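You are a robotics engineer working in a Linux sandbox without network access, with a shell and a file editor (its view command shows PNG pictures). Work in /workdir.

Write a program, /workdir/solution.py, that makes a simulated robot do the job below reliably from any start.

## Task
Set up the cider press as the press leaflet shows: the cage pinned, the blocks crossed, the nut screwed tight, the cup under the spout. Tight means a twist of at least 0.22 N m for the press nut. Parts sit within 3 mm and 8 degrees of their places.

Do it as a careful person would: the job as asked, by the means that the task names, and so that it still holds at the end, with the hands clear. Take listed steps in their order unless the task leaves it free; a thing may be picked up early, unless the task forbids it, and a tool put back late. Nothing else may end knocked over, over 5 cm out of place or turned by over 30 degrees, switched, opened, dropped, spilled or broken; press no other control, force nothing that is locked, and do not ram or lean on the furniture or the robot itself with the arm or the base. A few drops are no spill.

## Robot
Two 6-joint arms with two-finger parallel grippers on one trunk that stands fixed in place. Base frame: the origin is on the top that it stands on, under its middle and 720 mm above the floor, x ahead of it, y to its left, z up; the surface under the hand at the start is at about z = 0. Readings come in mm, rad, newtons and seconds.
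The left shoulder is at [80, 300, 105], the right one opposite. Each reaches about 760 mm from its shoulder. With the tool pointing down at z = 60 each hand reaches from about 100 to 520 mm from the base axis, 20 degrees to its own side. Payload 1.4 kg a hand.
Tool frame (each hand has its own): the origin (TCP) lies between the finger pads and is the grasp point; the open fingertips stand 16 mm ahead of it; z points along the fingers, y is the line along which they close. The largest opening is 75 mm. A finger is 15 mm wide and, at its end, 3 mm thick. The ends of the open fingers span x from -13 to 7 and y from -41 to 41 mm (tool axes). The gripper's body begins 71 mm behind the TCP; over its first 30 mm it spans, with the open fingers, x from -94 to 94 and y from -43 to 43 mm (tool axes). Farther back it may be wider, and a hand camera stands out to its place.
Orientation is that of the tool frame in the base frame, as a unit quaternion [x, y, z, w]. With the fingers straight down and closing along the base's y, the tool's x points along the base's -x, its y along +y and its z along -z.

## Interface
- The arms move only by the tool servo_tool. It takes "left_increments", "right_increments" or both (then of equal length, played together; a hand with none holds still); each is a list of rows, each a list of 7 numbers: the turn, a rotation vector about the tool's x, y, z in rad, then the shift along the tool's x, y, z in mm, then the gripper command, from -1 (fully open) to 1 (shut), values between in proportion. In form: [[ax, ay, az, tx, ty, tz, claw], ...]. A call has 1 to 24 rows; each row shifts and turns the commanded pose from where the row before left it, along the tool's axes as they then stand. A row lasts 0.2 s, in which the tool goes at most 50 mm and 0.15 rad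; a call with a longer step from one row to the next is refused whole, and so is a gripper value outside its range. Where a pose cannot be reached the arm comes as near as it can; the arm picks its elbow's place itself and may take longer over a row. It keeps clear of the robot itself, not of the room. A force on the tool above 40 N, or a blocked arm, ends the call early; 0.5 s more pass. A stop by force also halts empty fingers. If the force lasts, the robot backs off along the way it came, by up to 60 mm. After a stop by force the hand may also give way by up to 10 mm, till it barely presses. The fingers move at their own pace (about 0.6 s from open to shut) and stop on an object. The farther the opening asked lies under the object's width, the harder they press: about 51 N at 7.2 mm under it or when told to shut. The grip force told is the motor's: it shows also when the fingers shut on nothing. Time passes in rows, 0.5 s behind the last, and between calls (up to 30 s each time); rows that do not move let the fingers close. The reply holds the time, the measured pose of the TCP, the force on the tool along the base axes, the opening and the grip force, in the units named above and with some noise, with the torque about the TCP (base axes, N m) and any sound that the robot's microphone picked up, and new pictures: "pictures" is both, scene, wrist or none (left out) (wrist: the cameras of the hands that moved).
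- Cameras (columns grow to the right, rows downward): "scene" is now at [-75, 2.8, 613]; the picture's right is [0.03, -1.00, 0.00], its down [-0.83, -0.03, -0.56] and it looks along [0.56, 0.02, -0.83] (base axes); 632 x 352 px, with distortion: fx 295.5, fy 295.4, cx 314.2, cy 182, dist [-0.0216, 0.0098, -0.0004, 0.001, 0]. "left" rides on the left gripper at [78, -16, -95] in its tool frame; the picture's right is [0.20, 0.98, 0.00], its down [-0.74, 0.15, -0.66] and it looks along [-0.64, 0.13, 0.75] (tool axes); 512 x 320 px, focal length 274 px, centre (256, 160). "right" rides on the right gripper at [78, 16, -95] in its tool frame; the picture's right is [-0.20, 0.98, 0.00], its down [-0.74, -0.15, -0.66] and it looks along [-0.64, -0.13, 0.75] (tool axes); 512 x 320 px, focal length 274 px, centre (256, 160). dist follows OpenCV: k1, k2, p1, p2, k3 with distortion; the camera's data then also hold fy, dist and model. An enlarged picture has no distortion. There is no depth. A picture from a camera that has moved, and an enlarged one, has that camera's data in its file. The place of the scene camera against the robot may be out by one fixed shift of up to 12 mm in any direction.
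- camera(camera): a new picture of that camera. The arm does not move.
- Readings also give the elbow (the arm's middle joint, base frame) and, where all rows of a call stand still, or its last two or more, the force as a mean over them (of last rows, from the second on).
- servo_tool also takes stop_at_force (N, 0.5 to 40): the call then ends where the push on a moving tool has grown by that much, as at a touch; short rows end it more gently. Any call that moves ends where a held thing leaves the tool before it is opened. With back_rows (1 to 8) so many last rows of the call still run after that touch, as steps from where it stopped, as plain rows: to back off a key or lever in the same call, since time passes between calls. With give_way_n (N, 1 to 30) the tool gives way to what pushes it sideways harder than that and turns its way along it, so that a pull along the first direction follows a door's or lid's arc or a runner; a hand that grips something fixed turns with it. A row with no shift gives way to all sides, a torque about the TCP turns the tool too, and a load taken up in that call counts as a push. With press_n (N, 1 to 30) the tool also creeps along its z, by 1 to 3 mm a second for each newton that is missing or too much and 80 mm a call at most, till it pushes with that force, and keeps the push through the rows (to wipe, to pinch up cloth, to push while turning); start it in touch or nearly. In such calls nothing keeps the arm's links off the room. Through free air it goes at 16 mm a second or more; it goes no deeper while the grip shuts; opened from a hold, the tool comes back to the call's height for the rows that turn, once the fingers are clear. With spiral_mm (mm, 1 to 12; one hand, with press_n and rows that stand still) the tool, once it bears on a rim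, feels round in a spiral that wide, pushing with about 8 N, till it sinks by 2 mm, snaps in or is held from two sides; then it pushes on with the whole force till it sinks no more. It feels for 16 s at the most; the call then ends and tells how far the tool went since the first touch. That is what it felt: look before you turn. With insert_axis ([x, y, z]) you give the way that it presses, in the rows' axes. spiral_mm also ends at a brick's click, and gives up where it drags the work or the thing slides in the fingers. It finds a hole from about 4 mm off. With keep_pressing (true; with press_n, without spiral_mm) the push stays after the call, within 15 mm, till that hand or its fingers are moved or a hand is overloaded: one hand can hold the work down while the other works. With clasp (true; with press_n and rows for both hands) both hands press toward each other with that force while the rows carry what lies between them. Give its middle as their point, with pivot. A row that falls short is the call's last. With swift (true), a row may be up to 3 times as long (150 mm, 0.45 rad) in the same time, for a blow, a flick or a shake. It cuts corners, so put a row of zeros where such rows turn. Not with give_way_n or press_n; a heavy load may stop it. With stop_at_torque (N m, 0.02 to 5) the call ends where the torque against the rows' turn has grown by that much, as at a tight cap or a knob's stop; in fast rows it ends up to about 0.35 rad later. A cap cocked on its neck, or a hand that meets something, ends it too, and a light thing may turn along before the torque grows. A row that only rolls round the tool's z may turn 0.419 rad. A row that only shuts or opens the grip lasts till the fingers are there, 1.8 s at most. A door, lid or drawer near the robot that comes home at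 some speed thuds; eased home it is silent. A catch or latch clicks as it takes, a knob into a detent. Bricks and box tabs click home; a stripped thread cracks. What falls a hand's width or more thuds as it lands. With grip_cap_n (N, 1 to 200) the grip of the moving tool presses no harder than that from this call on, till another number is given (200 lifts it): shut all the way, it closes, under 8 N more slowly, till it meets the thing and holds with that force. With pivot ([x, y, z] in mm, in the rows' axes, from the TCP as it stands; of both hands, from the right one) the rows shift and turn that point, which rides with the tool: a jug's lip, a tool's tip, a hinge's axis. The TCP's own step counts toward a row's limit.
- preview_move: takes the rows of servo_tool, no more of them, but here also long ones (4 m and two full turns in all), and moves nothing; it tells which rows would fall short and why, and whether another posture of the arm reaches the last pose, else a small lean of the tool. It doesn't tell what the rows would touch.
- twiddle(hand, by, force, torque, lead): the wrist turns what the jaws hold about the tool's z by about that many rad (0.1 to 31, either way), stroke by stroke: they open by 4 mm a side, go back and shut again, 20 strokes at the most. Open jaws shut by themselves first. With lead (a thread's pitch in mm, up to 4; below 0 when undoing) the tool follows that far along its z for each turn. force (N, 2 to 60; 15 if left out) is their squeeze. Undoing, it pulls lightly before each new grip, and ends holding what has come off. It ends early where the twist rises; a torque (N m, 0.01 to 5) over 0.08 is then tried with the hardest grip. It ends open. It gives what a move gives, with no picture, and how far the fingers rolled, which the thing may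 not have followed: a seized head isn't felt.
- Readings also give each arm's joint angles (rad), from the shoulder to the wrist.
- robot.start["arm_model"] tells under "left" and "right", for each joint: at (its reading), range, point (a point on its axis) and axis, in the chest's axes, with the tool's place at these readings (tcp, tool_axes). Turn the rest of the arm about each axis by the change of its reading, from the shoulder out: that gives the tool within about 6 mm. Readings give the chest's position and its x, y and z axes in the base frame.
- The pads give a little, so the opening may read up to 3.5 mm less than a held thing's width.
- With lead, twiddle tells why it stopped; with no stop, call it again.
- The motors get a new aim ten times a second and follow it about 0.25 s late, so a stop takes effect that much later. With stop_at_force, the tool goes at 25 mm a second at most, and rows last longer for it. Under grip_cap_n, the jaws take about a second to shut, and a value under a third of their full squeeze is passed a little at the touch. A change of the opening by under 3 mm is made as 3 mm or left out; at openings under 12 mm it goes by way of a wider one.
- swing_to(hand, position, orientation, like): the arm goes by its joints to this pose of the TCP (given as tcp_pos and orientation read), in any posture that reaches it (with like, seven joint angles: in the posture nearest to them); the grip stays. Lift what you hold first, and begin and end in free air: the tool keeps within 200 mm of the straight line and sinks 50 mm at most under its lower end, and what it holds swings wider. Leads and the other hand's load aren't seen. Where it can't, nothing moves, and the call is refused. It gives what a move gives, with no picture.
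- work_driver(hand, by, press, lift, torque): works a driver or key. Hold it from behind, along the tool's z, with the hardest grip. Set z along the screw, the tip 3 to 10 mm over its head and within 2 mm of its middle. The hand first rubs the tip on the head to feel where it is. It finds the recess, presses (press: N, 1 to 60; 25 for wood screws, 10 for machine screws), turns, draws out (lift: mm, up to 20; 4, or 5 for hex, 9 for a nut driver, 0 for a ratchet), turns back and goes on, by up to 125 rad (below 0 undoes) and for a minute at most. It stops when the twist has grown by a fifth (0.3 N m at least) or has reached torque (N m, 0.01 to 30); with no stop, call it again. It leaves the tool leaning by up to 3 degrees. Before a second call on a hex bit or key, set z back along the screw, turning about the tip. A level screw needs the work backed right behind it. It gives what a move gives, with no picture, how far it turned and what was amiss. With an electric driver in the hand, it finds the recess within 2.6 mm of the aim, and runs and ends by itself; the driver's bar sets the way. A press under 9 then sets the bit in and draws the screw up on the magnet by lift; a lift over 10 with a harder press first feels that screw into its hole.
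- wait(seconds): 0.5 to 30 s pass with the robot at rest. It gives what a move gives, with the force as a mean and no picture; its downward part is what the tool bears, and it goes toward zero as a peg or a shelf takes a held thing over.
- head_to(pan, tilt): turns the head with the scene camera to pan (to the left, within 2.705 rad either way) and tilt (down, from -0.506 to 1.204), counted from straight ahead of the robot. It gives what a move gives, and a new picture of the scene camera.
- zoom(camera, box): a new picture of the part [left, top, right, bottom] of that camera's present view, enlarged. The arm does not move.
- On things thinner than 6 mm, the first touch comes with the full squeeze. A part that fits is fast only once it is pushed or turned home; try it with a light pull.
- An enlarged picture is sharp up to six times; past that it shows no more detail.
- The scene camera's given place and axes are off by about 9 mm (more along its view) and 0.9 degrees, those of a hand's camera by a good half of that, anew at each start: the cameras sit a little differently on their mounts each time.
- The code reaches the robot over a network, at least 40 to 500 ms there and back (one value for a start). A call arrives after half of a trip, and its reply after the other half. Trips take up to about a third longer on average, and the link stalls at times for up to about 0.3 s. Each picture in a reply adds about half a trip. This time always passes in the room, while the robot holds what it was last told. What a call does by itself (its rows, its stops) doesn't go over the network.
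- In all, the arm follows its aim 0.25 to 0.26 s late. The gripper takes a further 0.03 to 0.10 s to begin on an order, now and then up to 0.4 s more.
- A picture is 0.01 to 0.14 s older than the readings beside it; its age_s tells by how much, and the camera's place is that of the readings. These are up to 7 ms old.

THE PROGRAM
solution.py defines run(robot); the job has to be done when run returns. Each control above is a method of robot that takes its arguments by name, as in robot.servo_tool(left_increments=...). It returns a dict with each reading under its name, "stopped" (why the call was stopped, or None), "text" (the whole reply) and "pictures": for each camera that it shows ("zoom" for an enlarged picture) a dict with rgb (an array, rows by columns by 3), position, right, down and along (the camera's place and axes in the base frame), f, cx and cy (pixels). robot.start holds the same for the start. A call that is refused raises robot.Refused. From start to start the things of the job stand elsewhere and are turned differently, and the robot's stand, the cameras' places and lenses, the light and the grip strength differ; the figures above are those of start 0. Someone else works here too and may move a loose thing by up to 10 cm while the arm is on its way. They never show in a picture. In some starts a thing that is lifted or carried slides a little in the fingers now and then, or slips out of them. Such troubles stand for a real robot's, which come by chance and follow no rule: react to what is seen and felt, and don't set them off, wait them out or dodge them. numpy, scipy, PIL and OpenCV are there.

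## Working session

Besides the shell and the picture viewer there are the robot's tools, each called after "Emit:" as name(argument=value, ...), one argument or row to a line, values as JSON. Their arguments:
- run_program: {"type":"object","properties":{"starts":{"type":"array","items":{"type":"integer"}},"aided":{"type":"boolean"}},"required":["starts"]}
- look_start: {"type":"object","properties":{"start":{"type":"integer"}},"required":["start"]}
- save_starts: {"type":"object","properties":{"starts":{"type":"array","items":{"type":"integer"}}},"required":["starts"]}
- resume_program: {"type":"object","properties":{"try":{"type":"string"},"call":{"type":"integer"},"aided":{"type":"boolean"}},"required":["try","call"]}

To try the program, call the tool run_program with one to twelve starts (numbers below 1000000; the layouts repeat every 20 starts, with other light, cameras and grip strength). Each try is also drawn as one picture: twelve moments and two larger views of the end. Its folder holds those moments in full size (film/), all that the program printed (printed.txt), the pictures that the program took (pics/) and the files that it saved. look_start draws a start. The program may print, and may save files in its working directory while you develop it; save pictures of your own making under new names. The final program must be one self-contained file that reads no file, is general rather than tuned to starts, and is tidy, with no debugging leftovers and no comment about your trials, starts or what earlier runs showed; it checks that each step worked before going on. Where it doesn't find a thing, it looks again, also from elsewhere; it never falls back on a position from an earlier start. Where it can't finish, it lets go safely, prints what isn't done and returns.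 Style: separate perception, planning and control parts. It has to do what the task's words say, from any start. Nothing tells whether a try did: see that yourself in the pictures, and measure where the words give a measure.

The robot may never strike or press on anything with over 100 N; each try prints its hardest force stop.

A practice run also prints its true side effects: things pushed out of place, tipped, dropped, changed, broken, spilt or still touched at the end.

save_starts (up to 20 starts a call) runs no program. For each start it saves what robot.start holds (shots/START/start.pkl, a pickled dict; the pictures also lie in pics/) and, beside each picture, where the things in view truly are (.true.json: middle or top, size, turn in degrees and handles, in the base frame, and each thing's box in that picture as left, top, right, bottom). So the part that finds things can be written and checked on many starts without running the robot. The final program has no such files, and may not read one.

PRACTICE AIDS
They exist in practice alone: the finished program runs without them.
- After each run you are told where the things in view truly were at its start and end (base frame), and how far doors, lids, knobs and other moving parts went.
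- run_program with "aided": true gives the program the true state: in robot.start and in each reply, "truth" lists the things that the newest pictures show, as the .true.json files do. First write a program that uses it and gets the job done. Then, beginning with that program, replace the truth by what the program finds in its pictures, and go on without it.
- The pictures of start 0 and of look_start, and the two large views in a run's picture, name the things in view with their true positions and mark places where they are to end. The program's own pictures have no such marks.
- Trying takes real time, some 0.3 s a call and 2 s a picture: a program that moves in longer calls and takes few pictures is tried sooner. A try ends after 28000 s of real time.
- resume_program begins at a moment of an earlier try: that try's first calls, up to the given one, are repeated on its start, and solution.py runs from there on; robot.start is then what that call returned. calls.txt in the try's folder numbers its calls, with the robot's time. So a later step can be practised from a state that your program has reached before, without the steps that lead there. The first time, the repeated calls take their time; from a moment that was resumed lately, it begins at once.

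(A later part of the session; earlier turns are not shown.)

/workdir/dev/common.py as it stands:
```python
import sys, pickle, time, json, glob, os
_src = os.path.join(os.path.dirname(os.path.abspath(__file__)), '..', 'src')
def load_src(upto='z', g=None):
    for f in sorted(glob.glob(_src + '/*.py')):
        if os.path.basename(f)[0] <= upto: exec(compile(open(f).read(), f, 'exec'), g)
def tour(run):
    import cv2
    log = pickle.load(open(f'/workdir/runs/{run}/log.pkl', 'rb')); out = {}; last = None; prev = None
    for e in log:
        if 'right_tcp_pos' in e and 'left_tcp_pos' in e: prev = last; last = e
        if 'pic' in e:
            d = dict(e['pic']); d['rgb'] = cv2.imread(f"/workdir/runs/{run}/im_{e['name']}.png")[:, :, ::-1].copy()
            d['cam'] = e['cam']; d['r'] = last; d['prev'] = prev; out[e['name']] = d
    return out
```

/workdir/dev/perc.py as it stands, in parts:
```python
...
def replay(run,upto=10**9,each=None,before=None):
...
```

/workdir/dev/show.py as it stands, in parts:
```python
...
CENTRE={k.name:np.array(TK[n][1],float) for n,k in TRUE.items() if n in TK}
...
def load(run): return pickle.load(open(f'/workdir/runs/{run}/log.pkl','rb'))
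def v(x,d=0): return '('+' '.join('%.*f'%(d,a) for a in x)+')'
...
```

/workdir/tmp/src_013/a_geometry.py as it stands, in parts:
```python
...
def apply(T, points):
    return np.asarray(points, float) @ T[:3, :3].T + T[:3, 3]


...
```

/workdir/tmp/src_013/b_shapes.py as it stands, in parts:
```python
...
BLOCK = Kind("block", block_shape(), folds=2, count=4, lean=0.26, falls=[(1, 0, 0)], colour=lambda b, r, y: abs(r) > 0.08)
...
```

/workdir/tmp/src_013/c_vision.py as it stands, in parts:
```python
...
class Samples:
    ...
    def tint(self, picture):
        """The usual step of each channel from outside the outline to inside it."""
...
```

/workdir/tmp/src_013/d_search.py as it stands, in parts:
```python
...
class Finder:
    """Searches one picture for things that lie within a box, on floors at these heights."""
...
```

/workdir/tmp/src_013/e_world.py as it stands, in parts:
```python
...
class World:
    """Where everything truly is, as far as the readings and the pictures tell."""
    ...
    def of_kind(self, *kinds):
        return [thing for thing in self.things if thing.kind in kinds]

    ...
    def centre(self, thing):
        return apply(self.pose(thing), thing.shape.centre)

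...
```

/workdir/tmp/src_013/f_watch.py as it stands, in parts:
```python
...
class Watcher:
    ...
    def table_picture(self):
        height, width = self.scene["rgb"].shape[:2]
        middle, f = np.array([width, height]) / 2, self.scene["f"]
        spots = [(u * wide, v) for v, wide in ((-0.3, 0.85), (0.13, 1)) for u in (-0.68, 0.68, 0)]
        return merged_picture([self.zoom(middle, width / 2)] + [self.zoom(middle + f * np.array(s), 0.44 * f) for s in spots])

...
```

```bash
cd /workdir/dev; export OMP_NUM_THREADS=1 OPENBLAS_NUM_THREADS=1; cat perc.py; cat > /tmp/a.py <<'E'
import sys; sys.path.insert(0,'/workdir/dev')
from show import *
LOG,EV=load('013_start56'); last=None
for e in EV:
    if e['tag']=='op':
        b=[(tuple(np.round(apply(x[1],CENTRE['block'])/6)*6),x[3]) for x in e['after'] if x[0]=='block']
        if e['op'] in('survey','search') or (last and len(b)!=len(last)): print(e['call'],e['op'],[v(x[0])+'L'*x[1] for x in b])
        last=b
E
python3 /tmp/a.py
```

```text
"""perc.py RUN from to [show calls..]: replays a try's perception with the present source and compares it with the truth.
   LOGGED=1: draws the logged estimate instead (fast)"""
from show import *
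from replay import Replay
import cv2
def overlay(W,P,sc=2,things=None,eye=None,most=130):
    im=cv2.resize(P.rgb[:,:,::-1],None,fx=sc,fy=sc,interpolation=cv2.INTER_CUBIC); im=np.clip((im/255.)**0.6*280,0,255).astype('u1')
    if not most: return im
    th=things or [(t.shape,W.pose(t)) for t in W.things if not t.lost]; eye=W.eye(P) if eye is None else eye
    rb=Watcher.robot_blockers(type('o',(),{'world':W}),P) if W else []
    if W and P.camera!='scene': th.append((fingers_shape(W.gap[P.camera]),W.tool(P.camera)))
    for k,(sh,T) in enumerate(th):
        own=isinstance(sh,Group)
        s=Samples(sh,T,P,eye,[(o.solids.at(X),-0.3) for o,X in th if X is not T]+([] if own else rb),most=most)
        for p in s.pixels: cv2.circle(im,tuple(np.round((p+0.5)*sc*4-2).astype(int)),4,(255,255,0) if own else (0,255,0),-1,cv2.LINE_AA,2)
    return im
def montage(ims,cols,out='/workdir/tmp/m.png'):
    H=max(i.shape[0] for i in ims);Wd=max(i.shape[1] for i in ims)
    ims=[cv2.copyMakeBorder(i,0,H-i.shape[0],0,Wd-i.shape[1],0) for i in ims]
    while len(ims)%cols: ims.append(np.zeros_like(ims[0]))
    if os.path.exists(out): os.remove(out)
    cv2.imwrite(out,np.vstack([np.hstack(ims[i:i+cols]) for i in range(0,len(ims),cols)]))
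def replay(run,upto=10**9,each=None,before=None):
    R=Replay(run); OPS={}
    for e in R.EV:
        if 'op' in e: OPS.setdefault(e['call'],[]).append(e)
    W=World(R.start); V=Watcher(R,W); S=type('S',(),{})(); S.W,S.V,S.R,S.P=W,V,R,None
    def match(rec):
        n,T,h=rec[:3]; c=apply(T,BY[n].shape.centre); ts=[t for t in W.things if t.kind.name==n and t.hand==h]
        t=min(ts,key=lambda t:norm(W.centre(t)-c),default=None)
        return t if t and norm(W.centre(t)-c)<45 else None
    def unpack(x,M):
        if isinstance(x,dict) and 'thing' in x: return None if x['thing'] is None else M[x['thing']]
        if isinstance(x,dict) and 'picture' in x: return S.P
        if isinstance(x,list): return [y for y in (unpack(y,M) for y in x) if y is not None]
        return tuple(unpack(y,M) for y in x) if isinstance(x,tuple) else x
    zooms=[]; V.table_picture=lambda: merged_picture(zooms[-7:]); last=[]
    for i,(n,kw,r) in enumerate(R.LOG):
        if i>upto: break
        if 'refused' in r: continue
        if i and 'clock' in r: W.take(r)
        S.i,S.reply=i,r
        if n in('camera','zoom','head_to'):
            c,d=list(R.reply(i)['pictures'].items())[0]
            if n=='head_to': V.scene=d
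            elif n=='zoom': zooms=zooms[-7:]+[d]; S.P=Picture(d,'scene')
            else: S.P=Picture(d,c); W.take_picture(S.P)
        for o in OPS.get(i,[]):
            M=[match(rec) for rec in o['before']]
            if len(o['before'])<len(last):
                for rec in last:
                    if not any(b[0]==rec[0] and norm((b[1]-rec[1])[:3,3])<1 for b in o['before']) and match(rec) and match(rec) not in M: W.things.remove(match(rec))
            last=o['after']; V.fallen={BY[k] for k in o['fallen']}
            for t,rec in zip(M,o['before']):
                if t: t.fitted,t.turns=rec[4:6]
            args=unpack(o['args'],M); S.focus=args[1] if o['op']=='observe' and len(args)>1 else []
            if args and args[0] is None: print(i,'no thing for',o['op']); continue
            if o['op'] in('turn_frame','attach'):
                t=args[0]; T=o['before'][M.index(t)][1]
                W.turn_frame(t,min(turns(t.kind.folds or 360),key=lambda s:-np.trace(inv(W.pose(t)@s)@T)))
            if before: before(S,o)
            S.shown=getattr(V if hasattr(V,o['op']) else W,o['op'])(*args,**o['kw'])
            if each: each(S,o)
        if each and i not in OPS and n in('camera','zoom'): S.focus=[]; each(S,{'op':'picture'})
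    return S
def errors(S,ts):
    out=[]
    for t in ts:
        if t.kind.name not in CENTRE: continue
        T=S.W.pose(t); c=apply(T,CENTRE[t.kind.name]); tr=true_of(S.reply.get('truth',[]),t.kind.name,c)
        if tr: out.append('%s%s%s%s %s t%.0f/%d'%(t.kind.name[:4],'*'*bool(t.hand),'' if t in S.shown else '?','L'*bool(t.lost),v(c-tr['centre'],1),np.degrees(tilt(T)),tr['tilt']))
    return ' | '.join(out)
if __name__=='__main__':
    run=sys.argv[1]; a,b=map(int,sys.argv[2:4]); show=list(map(int,sys.argv[4:])); ims=[]
    def each(S,o):
        if a<=S.i and o['op']=='observe': print(S.i,S.P.camera[0],errors(S,S.focus or S.shown),'doubt %.1f %.1f'%tuple(S.W.doubt(h) for h in SIDE))
        if S.i in show and o['op'] in('observe','picture','survey','search'):
            ims.append(overlay(S.W,S.P,float(os.environ.get('SC',1.25)),most=int(os.environ.get('MOST',130)))); cv2.putText(ims[-1],str(S.i),(3,16),0,0.6,(0,255,255),2)
    replay(run,b,each)
    if ims: montage(ims,int(os.environ.get('COLS',2)))
12 survey ['(264 -246 18)', '(342 -282 18)', '(396 -288 18)', '(210 336 12)']
344 survey ['(240 -258 18)', '(282 -72 132)', '(204 324 0)', '(294 -342 18)']
461 survey ['(312 -102 150)', '(282 -72 132)', '(204 330 0)', '(282 -138 132)']
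468 survey ['(312 -102 150)', '(282 -72 132)', '(204 330 0)', '(282 -138 132)']
476 survey ['(312 -102 150)', '(282 -72 132)', '(204 330 -0)', '(282 -138 132)']
483 survey ['(312 -102 150)', '(282 -72 132)', '(204 330 -6)', '(282 -138 132)']
491 survey ['(312 -102 150)', '(282 -72 132)', '(204 330 -6)', '(282 -138 132)']
498 survey ['(312 -102 150)', '(282 -72 132)', '(204 330 -6)', '(282 -138 132)']
506 survey ['(312 -102 150)', '(282 -72 132)', '(204 330 -6)', '(282 -138 132)']
513 survey ['(312 -102 150)', '(282 -72 132)', '(204 330 -6)', '(282 -138 132)']
521 survey ['(312 -102 150)', '(282 -72 132)', '(204 336 -6)', '(282 -138 132)']
528 survey ['(312 -102 150)', '(282 -72 132)', '(204 336 -6)', '(282 -138 132)']
536 survey ['(312 -102 150)', '(282 -72 132)', '(204 336 -6)', '(282 -138 132)']
543 survey ['(312 -102 150)', '(282 -72 132)', '(204 336 -6)', '(282 -138 132)']
551 survey ['(312 -102 150)', '(282 -72 132)', '(204 336 -6)', '(282 -138 132)']
558 survey ['(312 -102 150)', '(282 -72 132)', '(204 336 -6)', '(282 -138 132)']
```

```bash
cd /workdir; cat src/c_vision.py src/e_world.py
```

```text
# ======================================================================================
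# Perception: edges of shapes in pictures
# ======================================================================================

class Picture:
    """A picture without distortion, as smoothed channels of brightness, redness and yellowness."""

    def __init__(self, data, camera):
        self.camera, self.rgb = camera, np.asarray(data["rgb"])
        self.f, self.middle = float(data["f"]), np.array([data["cx"], data["cy"]], float) - 0.5
        self.height, self.width = self.rgb.shape[:2]
        u, _, v = np.linalg.svd(np.array([data["right"], data["down"], data["along"]], float).T)
        self.told = pose(data["position"], u @ v)
        logs = np.log(cv2.GaussianBlur(self.rgb.astype(np.float32), (0, 0), 0.7) + 25)
        self.channels = cv2.transform(logs, np.array([[0.35, 0.45, 0.2], [1.5, -1.5, 0], [0, 1, -1]], np.float32))

    def project(self, eye, points):
        local = (np.asarray(points, float) - eye[:3, 3]) @ eye[:3, :3]
        depth = np.maximum(local[..., 2], 1.0)
        return local[..., :2] / depth[..., None] * self.f + self.middle, depth

    def rays(self, eye, pixels):
        flat = (np.asarray(pixels, float) - self.middle) / self.f
        return np.concatenate([flat, np.ones(flat.shape[:-1] + (1,))], -1) @ eye[:3, :3].T

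    def holds(self, pixels, border=2):
        return ((pixels > border) & (pixels < [self.width - 1 - border, self.height - 1 - border])).all(-1)

    def steps_across(self, pixels, normals, looks, reach):
        """Edge strength (0 to 1) at each whole pixel of offset along the normals, and the exact offsets."""
        across = np.arange(-reach - 3, reach + 4)
        tangents = normals[:, ::-1] * [1, -1]
        strip = 0
        for side in (-1.5, 0, 1.5):
            at = (pixels + side * tangents)[:, None] + across[None, :, None] * normals[:, None]
            strip = strip + cv2.remap(self.channels, at.astype(np.float32), None, cv2.INTER_LINEAR,
                                      borderMode=cv2.BORDER_REPLICATE) / 3
        step = strip[:, 2:] - strip[:, :-2]
        size = np.sqrt((step ** 2).sum(-1))
        wrong = ((looks == DARK)[:, None] & (step[..., 0] < 0)) | ((looks == RED)[:, None] & (step[..., 1] > 0))
        size = np.where(wrong, 0.2 * size, size)
        before, here, after = size[:, 1:-3], size[:, 2:-2], size[:, 3:-1]
        sharp = np.maximum(here - 0.25 * (size[:, :-4] + size[:, 4:]), 0) ** 2
        strength = np.where((here >= before) & (here > after), sharp / (sharp + 0.045 ** 2), 0) * (0.75 + 0.25 * here / (here + 0.3))
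        return strength, across[3:-3] + 0.5 * (before - after) / np.minimum(before - 2 * here + after, -1e-6).clip(max=-1e-6)


def merged_picture(parts):
    """One picture from enlarged parts of the same view; later parts cover earlier ones."""
    f = max(part["f"] for part in parts)
    base, grow = parts[0], f / parts[0]["f"]
    size = np.round(np.array(base["rgb"].shape[1::-1]) * grow).astype(int)
    middle = np.array([base["cx"], base["cy"]]) * grow
    rgb = np.zeros((size[1], size[0], 3), np.uint8)
    for part in parts:
        scale = f / part["f"]
        corner = middle - 0.5 - scale * (np.array([part["cx"], part["cy"]]) - 0.5)
        cv2.warpAffine(np.ascontiguousarray(part["rgb"]), np.column_stack([scale * np.eye(2), corner]), tuple(size),
                       rgb, cv2.INTER_CUBIC, cv2.BORDER_TRANSPARENT)
    return Picture({**base, "rgb": rgb, "f": f, "cx": middle[0], "cy": middle[1]}, "scene")


def shown_edges(shape, eye_at):
    """Which edges face an eye at this place in the shape's frame, and which are outlines."""
    toward = unit(eye_at - (shape.a + shape.b) / 2)
    facing1, facing2 = (toward * shape.n1).sum(1), (toward * shape.n2).sum(1)
    outline = (facing1 > 0) != (facing2 > 0)
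    return np.nonzero(outline | (~shape.smooth & (np.minimum(facing1, facing2) > 0.08)))[0], outline


class Samples:
    """Points along the edges of a shape that a picture should show."""

    def __init__(self, shape, T, picture, eye, blockers=(), most=260):
        eye_local = apply(inv(T), eye[:3, 3])
        shown, outline = shown_edges(shape, eye_local)
        (a, depth_a), (b, depth_b) = (picture.project(eye, apply(T, p[shown])) for p in (shape.a, shape.b))
        ahead = np.minimum(depth_a, depth_b) > 15
        outside = ((np.maximum(a, b) < 0) | (np.minimum(a, b) > [picture.width, picture.height])).any(1)
        lengths = np.linalg.norm(b - a, axis=1) * ahead
        whole, lengths = lengths.sum(), lengths * ~outside
        self.spacing = max(3.0, lengths.sum() / (1.6 * most))
        k, share = spread_over(lengths, self.spacing)
        index = shown[k]
        local = shape.a[index] + share[:, None] * (shape.b - shape.a)[index]
        points = apply(T, local)
        pixels, depth = picture.project(eye, points)
        outward = (shape.n1 + shape.n2)[index]
        keep = picture.holds(pixels)
        self.framed = keep.sum() * self.spacing / max(whole, 1.0)
        keep[keep] = ~shape.solids.hide(local[keep], eye_local, -0.6)
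        self.in_view = keep.sum()
        for solids, margin in blockers:
            keep[keep] = ~solids.hide(points[keep], eye[:3, 3], margin)
        normals = unit((b - a)[k][:, ::-1] * [1, -1])
        beyond = picture.project(eye, apply(T, local + 0.2 * outward))[0] - pixels
        normals *= np.where((beyond * normals).sum(1) < 0, -1, 1)[:, None]
        self.index, self.share, self.local, self.points = index[keep], share[keep], local[keep], points[keep]
        self.pixels, self.depth, self.normals = pixels[keep], depth[keep], normals[keep]
        self.outline = outline[self.index]
        self.look = np.where(self.outline, shape.look[self.index], PLAIN)
        self.weight = shape.weight[self.index] * np.where(self.outline, 1, 0.6)
        self.scale = picture.f / self.depth
        flat = (self.pixels - picture.middle) / picture.f
        pull = np.column_stack([self.normals, -(self.normals * flat).sum(1)]) * self.scale[:, None] @ eye[:3, :3].T
        self.jacobian = np.hstack([pull, np.cross(self.points, pull)])

    def __len__(self):
        return len(self.index)

    def tint(self, picture):
        """The usual step of each channel from outside the outline to inside it."""
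        spots, across = self.pixels[self.outline], (self.scale[:, None] * self.normals)[self.outline]
        if not len(spots):
            return np.zeros(3)
        inside, outside = (cv2.remap(picture.channels, at[None].astype(np.float32), None, cv2.INTER_LINEAR)[0]
                           for at in (spots - 3 * across, spots + 10 * across))
        return np.median(inside - outside, axis=0)


def edge_maps(channels, spread, floor=0.05):
    """Eight maps, one for each direction of the edge normal, of how near such an edge lies."""
    gx, gy = (cv2.Sobel(channels, cv2.CV_32F, *d, scale=0.25) for d in ((1, 0), (0, 1)))
    xx, yy, xy = (gx * gx).sum(-1), (gy * gy).sum(-1), (gx * gy).sum(-1)
    size, angle = np.sqrt(xx + yy), 0.5 * np.arctan2(2 * xy, xx - yy)
    sharp = np.maximum(size - cv2.GaussianBlur(size, (0, 0), 2.5), 0) ** 2
    strength = sharp / (sharp + (floor / 2) ** 2)
    sector = np.round(angle * 16 / np.pi).astype(np.int8) % 16
    kernel = cv2.getStructuringElement(cv2.MORPH_ELLIPSE, (2 * spread + 1,) * 2)
    maps = []
    for k in range(8):
        share = np.roll(np.array([1, 0.9, 0.35] + [0] * 11 + [0.35, 0.9], np.float32), 2 * k)
        near = cv2.GaussianBlur(cv2.dilate(strength * share[sector], kernel), (0, 0), 0.7 * spread)
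        maps.append(near - 0.5 * cv2.blur(near, (10 * spread + 1,) * 2))
    return maps


def sectors(normals):
    return np.round(np.arctan2(normals[:, 1], normals[:, 0]) * 8 / np.pi).astype(int) % 8


def peaks(score, count, apart):
    """The best few maxima of a map as (value, column, row)."""
    score, found = score.copy(), []
    for _ in range(count):
        _, value, _, (x, y) = cv2.minMaxLoc(score)
        found.append((value, x, y))
        cv2.circle(score, (x, y), apart, -9, -1)
    return found


def likely_shifts(picture, samples, shift_cov, slack):
    """Shifts in the picture that lay the samples on edges; `slack` is the misfit left after shifting."""
    shrink = float(np.clip(slack / 1.5, 1, 4))
    reach = int(min(3.2 * math.sqrt(np.linalg.eigvalsh(shift_cov)[1]), 260) / shrink) + 2
    spots = samples.pixels / shrink
    corner = np.floor(spots.min(0)) - reach
    size = (np.ceil(spots.max(0)) - corner).astype(int) + reach + 2
    source = picture.channels if shrink < 1.3 else cv2.GaussianBlur(picture.channels, (0, 0), 0.4 * shrink)
    patch = cv2.warpAffine(source, np.array([[shrink, 0, corner[0] * shrink], [0, shrink, corner[1] * shrink]]),
                           tuple(size), flags=cv2.WARP_INVERSE_MAP | cv2.INTER_LINEAR, borderMode=cv2.BORDER_REPLICATE)
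    maps, span = edge_maps(patch, 1 if slack < 1.5 else 2), 2 * reach + 1
    score = np.zeros((span, span), np.float32)
    for (x, y), k, weight in zip(np.round(spots - corner).astype(int) - reach, sectors(samples.normals), samples.weight):
        score += weight * maps[k][y:y + span, x:x + span]
    shifts = np.stack(np.meshgrid(*[np.arange(-reach, reach + 1) * shrink] * 2), -1)
    far = ((shifts @ np.linalg.inv(shift_cov)) * shifts).sum(-1)
    best = peaks((score / samples.weight.sum() - 0.004 * far).astype(np.float32), 3, 4)
    return [shifts[y, x] for value, x, y in best if value >= best[0][0] - 0.08]


class Fit:
    """Where a picture shows a shape. Twists are the shape's, against the eye, in the shape's own axes."""

    SCATTER = np.vstack([np.zeros(6), np.random.default_rng(0).normal(size=(39, 6))])

    def __init__(self, shape, T, picture, eye, cov, blockers=(), shifts=True):
        self.shape, self.prior, self.picture, self.eye, self.blockers = shape, T, picture, eye, blockers
        self.cov, self.stiffness = cov, np.linalg.inv(cov + 1e-10 * np.eye(6))
        self.pose, self.twist, self.match, self.seen, self.score = T, np.zeros(6), 0.0, 0.0, -1.0
        self.samples = samples = Samples(shape, T, picture, eye, blockers)
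        if len(samples) < 10:
            return
        starts = self.starts(samples) if shifts else [(np.zeros(6), cov)]
        tries = [self.refine(start, spread, 40) for start, spread in starts]
        tries = [t for t in tries if t]
        result = max(tries, key=lambda t: t["score"]) if tries else None
        for reach in (5, 3):
            result = result and self.refine(result["twist"], result["cov"] * 30, 8 if reach > 3 else 1, reach)
        if result:
            self.__dict__.update(result)

    def starts(self, samples):
        J = samples.jacobian @ adjoint(self.prior)
        if np.sqrt(((J @ self.cov) * J).sum(1)).mean() < 3.5:
            return [(np.zeros(6), self.cov)]
        middle, step = samples.local.mean(0), np.diag([0.1] * 3 + [0.001] * 3)
        here = self.picture.project(self.eye, apply(self.prior, middle))[0]
        A = np.array([(self.picture.project(self.eye, apply(moved(self.prior, d), middle))[0] - here) / d.sum()
                      for d in step]).T
        shift_cov = A @ self.cov @ A.T + 4 * np.eye(2)
        gain = self.cov @ A.T @ np.linalg.inv(shift_cov)
        left = self.cov - gain @ A @ self.cov
        slack = math.sqrt(max(((J @ left) * J).sum(1).mean() - 3.5, 0.5))
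        return [(gain @ shift, left) for shift in likely_shifts(self.picture, samples, shift_cov, slack)]

    def refine(self, start, spread, count, reach=None):
        """Draws `count` scattered guesses onto the nearest edges and keeps the best."""
        T = moved(self.prior, start)
        samples = Samples(self.shape, T, self.picture, self.eye, self.blockers)
        if len(samples) < 10:
            return None
        J = samples.jacobian @ adjoint(T)
        values, vectors = np.linalg.eigh(spread)
        guesses = self.SCATTER[:count] @ (vectors * np.sqrt(values.clip(0))).T
        sigma = np.sqrt(((J @ spread) * J).sum(1).mean())
        reach = reach or int(np.clip(3 * sigma + 2, 4, 36))
        strength, offset = self.picture.steps_across(samples.pixels, samples.normals, samples.look, reach)
        order = np.argsort(-strength, axis=1)[:, :2 + reach // 5]
        strength, offset = (np.take_along_axis(v, order, 1).astype(np.float32) for v in (strength, offset))
        noise = np.hypot(0.45, 0.22 * samples.scale)
        trust = samples.weight * np.minimum(samples.spacing / samples.scale / 6, 1) / noise ** 2
        outer = (J[:, :, None] * J[:, None]).reshape(-1, 36)
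        for widening in np.geomspace(max(reach / 6, 0.8), 0.3, 7 if count > 1 else 4):
            width = np.hypot(widening, 1.5 * noise).astype(np.float32)
            miss = (offset - (guesses @ J.T).astype(np.float32)[..., None]) / width[:, None]
            pull = strength ** 2 * np.exp(-0.5 * miss ** 2)
            total = pull.sum(-1)
            weight = trust * total / (total + 0.3)
            information = (weight @ outer).reshape(-1, 6, 6)
            drive = (weight * (pull * offset).sum(-1) / (total + 1e-9)) @ J
            guesses = np.linalg.solve(information + self.stiffness, (drive - self.stiffness @ start)[..., None])[..., 0]
        miss = (offset - (guesses @ J.T)[..., None]) / (2 * noise[:, None])
        hit = (strength * np.exp(-0.5 * miss ** 2)).max(-1)
        match = hit @ samples.weight / samples.weight.sum()
        far = (((start + guesses) @ self.stiffness) * (start + guesses)).sum(1)
        score = match - 0.003 * far
        k = score.argmax()
        found = moved(T, guesses[k])
        return {"pose": found, "twist": twist_between(self.prior, found), "match": match[k], "score": score[k],
                "far": far[k], "information": information[k], "drive": drive[k] + information[k] @ start,
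                "cov": np.linalg.inv(information[k] + self.stiffness), "samples": samples, "hit": hit[k],
                "seen": len(samples) / max(samples.in_view, 1)}


def mark_shows(kind, T, picture, eye, blockers):
    """How strongly the edges that tell a kind from its look-alikes show at this pose."""
    samples = Samples(kind.mark, T, picture, eye, [(kind.shape.solids.at(T), -0.8), *blockers], most=80)
    if len(samples) < 6:
        return 0.35
    strength = picture.steps_across(samples.pixels, samples.normals, samples.look, 1 + int(samples.scale.mean()))[0]
    return strength.max(1) @ samples.weight / samples.weight.sum()


# ======================================================================================
# Perception: one estimate of the cameras, the arms' errors and the things
# ======================================================================================

class Filter:
    """A Kalman filter over named poses and vectors. A pose's error is a twist in its own axes.
    A linear function of the errors is a list of terms (name, matrix)."""

    def __init__(self):
        self.value, self.slot, self.cov = {}, {}, np.zeros((0, 0))

    def add(self, key, value, cov):
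        if key not in self.slot:
            self.slot[key] = slice(len(self.cov), len(self.cov) + len(cov))
            self.cov = np.pad(self.cov, (0, len(cov)))
        self.value[key] = value
        self.fade(key, 0.0, cov)

    def fade(self, key, keep, cov):
        """Keeps a share of an error and adds an independent one."""
        slot = self.slot[key]
        self.cov[slot] *= keep
        self.cov[:, slot] *= keep
        self.cov[slot, slot] += cov

    def matrix(self, terms):
        H = np.zeros((len(terms[0][1]), len(self.cov)))
        for key, block in terms:
            H[:, self.slot[key]] += block
        return H

    def shake(self, terms, cov):
        """Adds one error that several values share; the terms tell what it does to each."""
        G = self.matrix([(key, block.T) for key, block in terms])
        self.cov += G.T @ cov @ G

    def spread(self, terms):
        H = self.matrix(terms)
        return H @ self.cov @ H.T

    def redefine(self, key, value, terms):
        A = np.eye(len(self.cov))
        A[self.slot[key]] = self.matrix(terms)
        self.value[key], self.cov = value, A @ self.cov @ A.T

    def update(self, terms, information, drive):
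        """Takes in a measurement of the terms; `drive` is its information times its value."""
        H = self.matrix(terms)
        shared = self.cov @ H.T
        gain = shared @ np.linalg.inv(np.eye(len(H)) + information @ H @ shared)
        step, cov = gain @ drive, self.cov - gain @ information @ shared.T
        self.cov = (cov + cov.T) / 2
        for key, value in self.value.items():
            change = step[self.slot[key]]
            self.value[key] = moved(value, change) if value.ndim == 2 else value + change


class Thing:
    def __init__(self, kind):
        self.kind, self.shape, self.hand = kind, kind.shape, None
        self.lost, self.fallen = False, False  # not where it was believed to be; slipped out of the fingers
        self.fitted, self.turns = kind is PRESS, 0.0  # a part of the press; how far it has been screwed on
        self.seated = False  # its height and level are known from what it lies on
        self.share, self.shown = 0.0, False  # how much of it the last picture could show, and whether it did
        self.misses = 0  # pictures in a row that lacked it


def read_pose(readings, hand):
    return pose(readings[hand + "_tcp_pos"], Rotation.from_quat(readings[hand + "_orientation"]).as_matrix())


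def error_basis(q):
    """How offsets, gain errors and sag turn into errors of the joint angles."""
    sag = np.zeros((6, 3))
    sag[1, 0], sag[2, 1], sag[3, 2] = math.sin(q[1]), math.sin(q[1] + q[2]), math.sin(q[1] + q[2] + q[3])
    return np.hstack([np.eye(6), np.diag(q - [0, 0.4, 1.4, 1, np.pi / 2, 0]), sag])


class World:
    """Where everything truly is, as far as the readings and the pictures tell."""

    PLAY, JOINT_ERRORS = variances(0.7, 0.0035), np.diag([0.025] * 6 + [0.012] * 9) ** 2

    def __init__(self, start):
        self.filter, self.things, self.told_mount, self.told_shift = Filter(), [], {}, {hand: [] for hand in SIDE}
        self.read, self.q, self.gap, self.head = {}, {}, {}, np.array(start["pictures"]["scene"]["position"])
        self.filter.add("scene", np.eye(4), variances(11.0, 0.012))
        for hand in SIDE:
            turn = read_pose(start, hand)[:3, :3].T @ Picture(start["pictures"][hand], hand).told[:3, :3]
            self.told_mount[hand] = pose(CAMERA_AT * [1, SIDE[hand], 1], turn)
            self.filter.add((hand, "mount"), self.told_mount[hand], variances([3.5, 3.5, 5], 0.007))
            self.filter.add((hand, "joints"), np.zeros(15), self.JOINT_ERRORS)
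            self.filter.add((hand, "play"), np.zeros(6), self.PLAY)
        self.take(start)

    def take(self, readings):
        for hand in SIDE:
            self.gap[hand] = readings[hand + "_finger_gap"]
            self.arm_at(hand, read_pose(readings, hand), np.delete(readings[hand + "_joint angles"], 2))

    def take_picture(self, picture):
        """A hand's picture tells where that arm has come to rest, but for a fixed shift against its readings."""
        hand = picture.camera
        T = picture.told @ inv(self.told_mount[hand])
        self.told_shift[hand].append((T - self.read[hand])[:3, 3])
        self.arm_at(hand, shifted(T, -np.median(self.told_shift[hand], axis=0)), self.q[hand])

    def arm_at(self, hand, T, q):
        way = twist_between(self.read.get(hand, T), T)
        way = norm(way[:3]) + 150 * norm(way[3:])
        keep = math.exp(-way / 150) * (0.97 if way > 1 else 1)
        self.filter.value[hand, "play"] *= keep
        self.filter.fade((hand, "play"), keep, (1 - keep ** 2) * self.PLAY)
        exact = inverse(hand, T)
        self.read[hand], self.q[hand] = T, q if exact is None or abs(exact - q).max() > 0.1 else exact

    # ---- the arms

    def joint_error(self, hand, q):
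        return error_basis(q) @ self.filter.value[hand, "joints"]

    def joints(self, hand):
        return self.q[hand] + self.joint_error(hand, self.q[hand])

    def tool(self, hand):
        return moved(forward(hand, self.joints(hand)), self.filter.value[hand, "play"])

    def joints_to_read(self, hand, q):
        return q - self.joint_error(hand, q - self.joint_error(hand, q))

    def pose_to_read(self, hand, T):
        """What the arm reads when its tool is truly at a pose."""
        q = inverse(hand, moved(T, -self.filter.value[hand, "play"]))
        return self.read[hand] @ inv(self.tool(hand)) @ T if q is None else forward(hand, self.joints_to_read(hand, q))

    def tool_terms(self, hand, q=None):
        q = self.joints(hand) if q is None else q
        frames = link_frames(hand, q)
        return [((hand, "joints"), joint_twists(hand, frames) @ error_basis(q)), ((hand, "play"), adjoint(frames[-1]))]

    def doubt(self, hand, q=None):
        """The standard error of the tool's place, now or in another posture."""
        A = adjoint(inv(self.tool(hand) if q is None else forward(hand, q)))[:3]
        return math.sqrt(np.linalg.eigvalsh(self.filter.spread([(key, A @ J) for key, J in self.tool_terms(hand, q)]))[2])

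    def distrust(self, hand):
        """Takes in that an arm may not be where it is believed to be."""
        self.filter.fade((hand, "joints"), 1.0, 0.15 * self.JOINT_ERRORS)

    def robot_solids(self, hands=SIDE):
        return Solids.joined([solids for hand in hands for solids in (
            arm_solids(hand, self.joints(hand)), gripper_solids(hand, round(self.gap[hand])).at(self.tool(hand)))])

    # ---- the cameras

    def eye(self, picture):
        if picture.camera == "scene":
            return picture.told @ self.filter.value["scene"]
        return self.tool(picture.camera) @ self.filter.value[picture.camera, "mount"]

    def eye_terms(self, picture):
        own = adjoint(self.eye(picture))
        if picture.camera == "scene":
            return [("scene", own)]
        return self.tool_terms(picture.camera) + [((picture.camera, "mount"), own)]

    # ---- the things

    def of_kind(self, *kinds):
        return [thing for thing in self.things if thing.kind in kinds]

    def pose(self, thing):
        T = self.filter.value[thing]
        return self.tool(thing.hand) @ T if thing.hand else T

    def centre(self, thing):
        return apply(self.pose(thing), thing.shape.centre)

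    def solids(self, thing):
        return thing.shape.solids.at(self.pose(thing))

    def seen_terms(self, thing, picture):
        """The twist of a thing against a picture's eye, in the thing's axes."""
        A = adjoint(inv(self.pose(thing)))
        carried = self.tool_terms(thing.hand) if thing.hand else []
        return ([(thing, np.eye(6))] + [(key, A @ J) for key, J in carried]
                + [(key, -A @ J) for key, J in self.eye_terms(picture)])

    def slack(self, thing, shift, turn=None):
        """A covariance for a thing's pose; a held thing turns about the pads. A round thing's spin is left as it is."""
        turn = shift / thing.shape.levers if turn is None else np.ones(3) * turn
        pivot = apply(inv(self.filter.value[thing]), PAD) if thing.hand else thing.shape.centre
        return about(pivot, variances(shift, turn * [1, 1, 1 if thing.kind.folds else 1e-3]))

    def loosen(self, thing, shift, turn=None):
        free = np.array([1, 1, 0.1, 0.1, 0.1, 1]) if thing.seated else np.ones(6)
        self.filter.fade(thing, 1.0, self.slack(thing, shift, turn) * np.outer(free, free))

    def jolt(self, shift, turn):
        """The press may have slid on the table, with all that is fitted to it."""
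        for press in self.of_kind(PRESS):
            terms = [(thing, adjoint(inv(self.pose(thing)) @ self.pose(press))) for thing in self.things if thing.fitted]
            self.filter.shake(terms, variances([shift, shift, 0], [0, 0, turn]))

    def add(self, kind, T):
        thing = Thing(kind)
        self.filter.add(thing, T, self.slack(thing, 30, 0.15))
        self.things.append(thing)
        return thing

    def turn_frame(self, thing, spin):
        """Names a thing's pose anew, after a known turn or one that leaves it the same."""
        self.filter.redefine(thing, self.filter.value[thing] @ spin, [(thing, adjoint(inv(spin)))])

    def attach(self, thing, hand, grip):
        """From now on the thing rides with the tool, which aimed at this pose on it; the fingers have centred it."""
        off = apply(inv(self.tool(hand)) @ self.pose(thing) @ grip, PAD) - PAD
        in_hand = pose(off * [1, 0, 1]) @ inv(grip)
        thing.hand, thing.fitted, thing.seated, A = hand, False, False, adjoint(inv(in_hand) @ pose(PAD))
        self.filter.add(thing, in_hand, A @ variances([1.3, 0.5, 1.3], [0.02, 0.03, 0.03]) @ A.T)

    def detach(self, thing):
        T = self.pose(thing)
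        terms = [(thing, np.eye(6))] + [(key, adjoint(inv(T)) @ J) for key, J in self.tool_terms(thing.hand)]
        thing.hand = None
        self.filter.redefine(thing, T, terms)
        self.loosen(thing, 0.7, 0.02)

    def measure(self, terms, fit, picture, floor=0.25):
        """Takes in a fit. The floor stands for the errors of the shape itself."""
        shape, eye = fit.shape, self.eye(picture)
        depth = norm(apply(fit.pose, shape.centre) - eye[:3, 3])
        error = sighting_cov(shape, fit.pose, eye, floor, floor * depth / shape.radius, 1.5 * floor / shape.levers)
        soften = np.linalg.inv(np.eye(6) + fit.information @ error)
        self.filter.update(terms, soften @ fit.information, soften @ fit.drive)

    def ground(self, points):
        boards = [self.solids(board) for board in self.of_kind(*BOARDS)]
        return Solids.joined(boards).top_under(points) if boards else np.zeros(len(points))

    def touch_down(self, thing, ground, error):
        """Takes in that a thing touches a ground, which is given as a function of points."""
        T = self.pose(thing)
        points = apply(T, thing.shape.skin)
        gaps = points[:, 2] - ground(points)
        lowest = (adjoint(inv(pose(points[gaps.argmin()]))) @ adjoint(T))[2:3]
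        self.filter.update([(thing, lowest)], np.array([[error ** -2]]), np.array([-gaps.min() * error ** -2]))

    def seat(self, thing, press, height):
        """Takes in that a thing lies level at a height over the foot of the press."""
        T, information = inv(self.pose(press)) @ self.pose(thing), np.diag(np.array([0.3, 0.004, 0.004]) ** -2)
        terms = [(thing, adjoint(pose(R=T[:3, :3]))[2:5]), (press, -adjoint(pose(-T[:3, 3]))[2:5])]
        self.filter.update(terms, information, information @ [height - T[2, 3], T[1, 2], -T[0, 2]])
        thing.seated = True

    def rest(self, thing):
        """Takes in that a thing rests on the table, on a board or in a pin holder."""
        self.touch_down(thing, lambda points: 6.0, 8.0)
        T = self.pose(thing)
        points = apply(T, thing.shape.skin[thing.shape.skin[:, 2] < 5])
        heights = np.array([self.ground(points + [x, y, 0]) for x, y in ((0, 0), (8, 0), (-8, 0), (0, 8), (0, -8))])
        if thing.kind not in PARTS:
            height, errors = 0.0, [0.3, 0.002, 0.002]
        elif thing.kind is PIN and tilt(T) < 0.3:
            height, errors = BOARD_TOP, [1.0, 0.02, 0.02]
        elif np.ptp(heights) < 2 and tilt(T) < 0.14:
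            height, errors = heights.mean(), [4.0, 0.012, 0.012]
        else:
            return self.touch_down(thing, lambda points: self.ground(points).clip(max=17), 5.0)
        information = np.diag(np.array(errors) ** -2.0)
        self.filter.update([(thing, adjoint(pose(R=T[:3, :3]))[2:5])], information,
                           information @ [height - T[2, 3], T[1, 2], -T[0, 2]])
```

```bash
cd /workdir/dev; export OMP_NUM_THREADS=1 OPENBLAS_NUM_THREADS=1; cat > /tmp/b.py <<'E'
import sys; sys.path.insert(0,'/workdir/dev')
from perc import *
import perc
f0=Finder.best_of
def best_of(self,kind,known,turns):
    fit=f0(self,kind,known,turns)
    if kind is BLOCK: print('  cand',len(turns),v(apply(fit.pose,kind.shape.centre)),'ev %.2f match %.2f seen %.2f'%(fit.evidence,fit.match,fit.seen),np.round(fit.samples.tint(self.picture),2) if fit.match else '')
    return fit
Finder.best_of=best_of
pics=[]
tp=merged_picture
def each(S,o):
    if o['op']=='survey':
        print(S.i,[v(S.W.centre(t)) for t in S.W.of_kind(BLOCK)])
        P=S.V.table_picture(); cv2.imwrite('/workdir/tmp/m.png',P.rgb[:,:,::-1]); print(P.rgb.shape)
replay('013_start56',13,each)
E
python3 /tmp/b.py
```

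```text
0 no thing for calibrate
0 no thing for calibrate
  cand 22 (262 -250 27) ev 0.80 match 0.81 seen 1.00 [-0.4  0.2  0. ]
  cand 22 (343 -285 30) ev 0.78 match 0.80 seen 1.00 [-0.4  0.2  0. ]
  cand 22 (396 -291 29) ev 0.76 match 0.77 seen 1.00 [-0.4  0.2  0. ]
  cand 22 (464 253 -7) ev 0.40 match 0.62 seen 1.00 [-0. -0.  0.]
  cand 22 (464 253 -7) ev 0.40 match 0.62 seen 1.00 [-0. -0.  0.]
  cand 270 (218 348 4) ev 0.53 match 0.63 seen 1.00 [-0.1  0.1  0. ]
12 ['(263 -248 16)', '(343 -283 18)', '(396 -290 18)', '(211 335 10)']
(907, 1633, 3)
```

View /workdir/tmp/m.png

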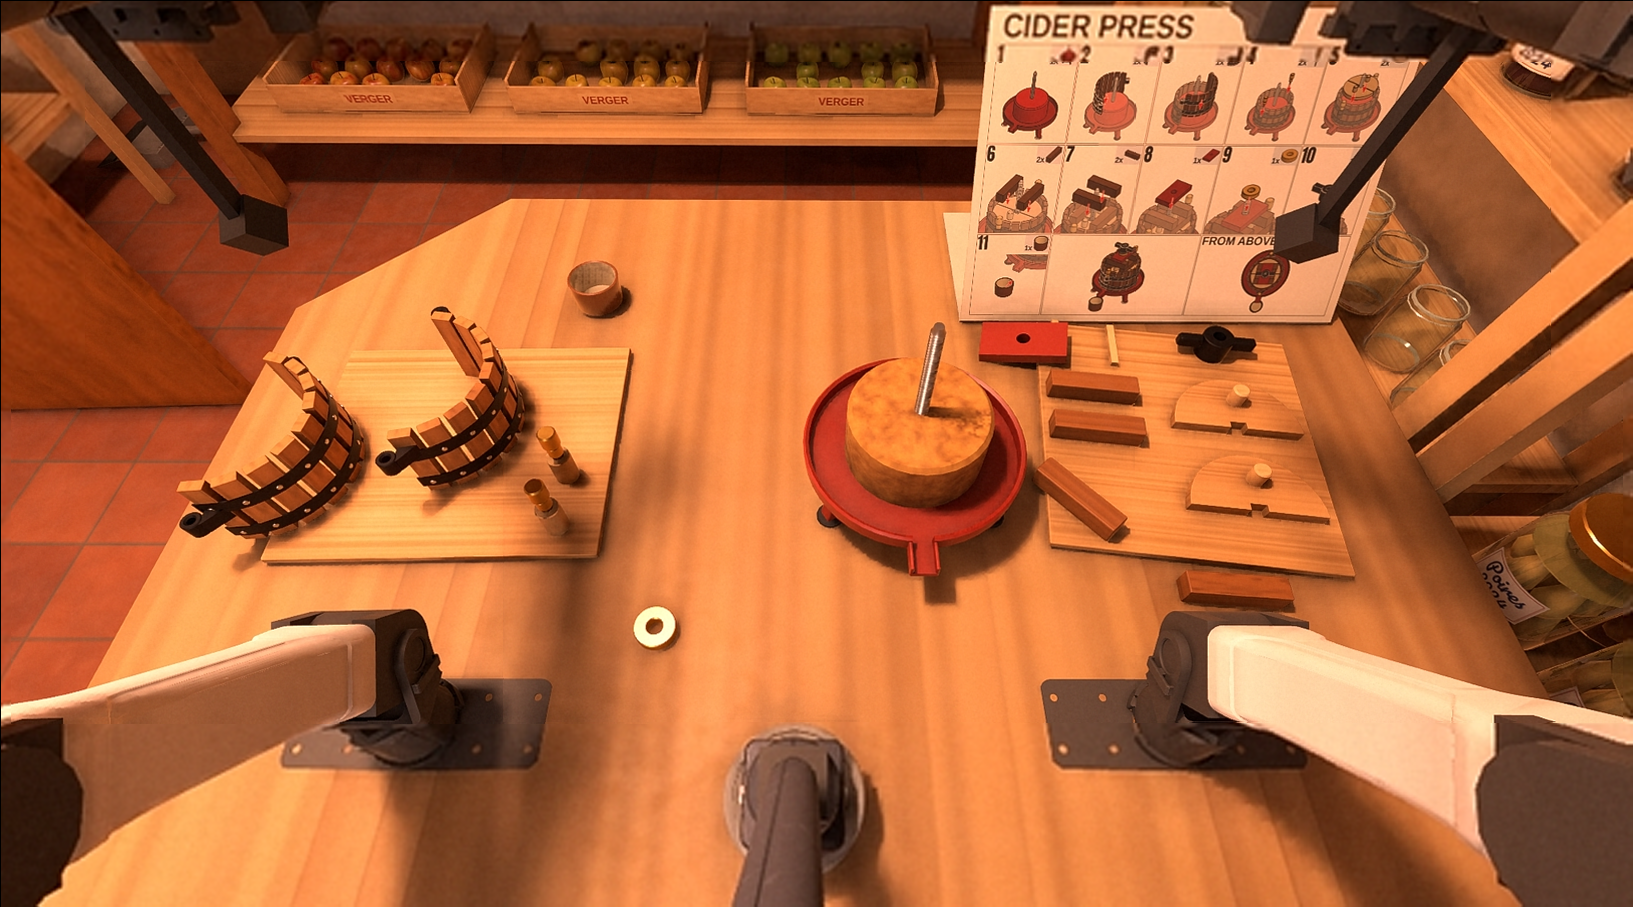

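```bash
cd /workdir/dev; export OMP_NUM_THREADS=1 OPENBLAS_NUM_THREADS=1; cat > /tmp/c.py <<'E'
import sys; sys.path.insert(0,'/workdir/dev')
from perc import *
import perc
run=sys.argv[1]; upto=int(sys.argv[2])
f0=Watcher.find; b0=Finder.best; last=[None]; EVD={}; HM={}
def best(self,*a): last[0]=b0(self,*a); return last[0]
Finder.best=best
def find(self,finder,kind,least,tilted):
    t=f0(self,finder,kind,least,tilted)
    if t: EVD[t]=last[0].evidence
    return t
Watcher.find=find
m0=World.measure
def measure(self,terms,fit,picture,floor=0.25):
    t=terms[0][0]
    if isinstance(t,Thing) and fit.shape is t.shape and picture.camera!='scene' and not t.hand and not t.fitted: HM.setdefault(t,[]).append((fit.match,t.share))
    return m0(self,terms,fit,picture,floor)
World.measure=measure
S=replay(run,upto)
print(run,' | '.join('%s %.2f %s'%(t.kind.name[:5],e,','.join('%d/%d'%(m*100,s*10) for m,s in HM.get(t,[])[:3])) for t,e in EVD.items()))
E
(for s in 44 51 55; do python3 /tmp/c.py 013_start$s 30 | tail -1; done > /tmp/o1) & (for s in 56 57 59; do python3 /tmp/c.py 013_start$s 30 | tail -1; done > /tmp/o2); wait; cat /tmp/o1 /tmp/o2; python3 show.py 013_start56 454 470
```

```text
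013_start44 press 0.74  | leafl 0.81  | high- 0.73 68/4,67/5,69/4 | plate 0.84 81/9 | nut 0.73 69/8 | cup 0.66 62/10 | block 0.84 76/7 | block 0.84 64/7,82/5 | block 0.80 80/8,79/5 | block 0.71 46/4,80/8 | lid 0.70 54/9 | washe 0.78  | pin 0.67 72/6 | low-e 0.70 75/4,69/10,72/3 | lid 0.62 59/5,52/4,60/7 | pin 0.61 63/7 | cage  0.67 74/7,68/3 | block 0.60 73/4,66/2
013_start51 press 0.73  | leafl 0.75  | high- 0.72 69/7,71/4 | low-e 0.73 72/9,74/3,71/2 | plate 0.87  | nut 0.71 75/3 | block 0.83 82/7,85/7 | block 0.79 63/8,54/9 | block 0.73 78/9,73/10 | block 0.67 84/3 | lid 0.66 75/7 | washe 0.85 84/9 | pin 0.65 68/7 | pin 0.64 70/7 | cup 0.66 66/5,61/10 | lid 0.60 63/8,75/6 | cage  0.62 74/5,58/2,72/2 | block 0.70 66/6,73/3
013_start55 press 0.72  | leafl 0.80  | high- 0.69 67/7 | low-e 0.66 61/5 | plate 0.82 80/7,79/5 | nut 0.66  | cup 0.68 59/2,49/9 | block 0.84 74/7,70/3 | block 0.81 59/5,79/3 | block 0.71 73/9,66/8 | washe 0.77  | block 0.63 73/2 | lid 0.61 58/9,53/2 | lid 0.60 60/7,52/5,58/9 | pin 0.62 60/7 | pin 0.59  | cage  0.64 71/5 | block 0.66 72/7,62/2,60/3
013_start56 press 0.74  | leafl 0.79  | high- 0.70 61/7 | low-e 0.68 73/2,72/2 | plate 0.75  | nut 0.75  | block 0.80 83/7 | block 0.78 79/7,54/7 | block 0.76 78/9,83/7 | washe 0.85 82/5 | cup 0.63  | block 0.53  | lid 0.63 60/7 | lid 0.63 56/7 | pin 0.63 65/6 | pin 0.60 62/7 | cage  0.64 67/5,37/0 | block 0.71 72/6,75/2
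013_start57 press 0.72  | leafl 0.77  | high- 0.73 71/5,76/1,74/2 | low-e 0.75 72/8,76/5,74/6 | plate 0.84  | nut 0.74 69/8 | cup 0.75 76/10 | block 0.84 78/7 | block 0.81 74/7,84/5 | block 0.76 58/9,78/7 | block 0.68 69/9,80/7 | washe 0.76 78/9,79/10 | pin 0.65 67/7 | pin 0.65  | lid 0.65 70/9 | lid 0.63 64/7,44/5,50/5 | cage  0.64 68/7,77/0,77/1 | block 0.66 74/5,68/3
013_start59 press 0.73  | leafl 0.75  | high- 0.73 66/6 | low-e 0.66 67/4,73/2,72/2 | plate 0.83 75/9,86/9 | nut 0.74  | block 0.82 85/4 | block 0.81 82/7,84/6 | block 0.79 72/7,55/7 | lid 0.71 65/9 | washe 0.82 77/10 | pin 0.65 60/7 | cup 0.58  | block 0.52 61/8 | lid 0.59 53/5,63/3 | pin 0.59  | cage  0.59 65/4,62/2 | block 0.60 64/5,69/2
454 zoom  
 454>do near upper block
 454>look_again block
 454>look_for block
455 zoom 
456 zoom 
457 zoom 
458 zoom 
459 zoom 
460 zoom 
461 zoom  
 461!do no block is found within reach
 461>recover 
 461>withdraw left
 461>withdraw right
462 zoom 
463 zoom 
464 zoom 
465 zoom 
466 zoom 
467 zoom 
468 zoom 
 468>review 
469 zoom 
 469>do near upper block
 469>look_again block
 469>look_for block
470 zoom 
```

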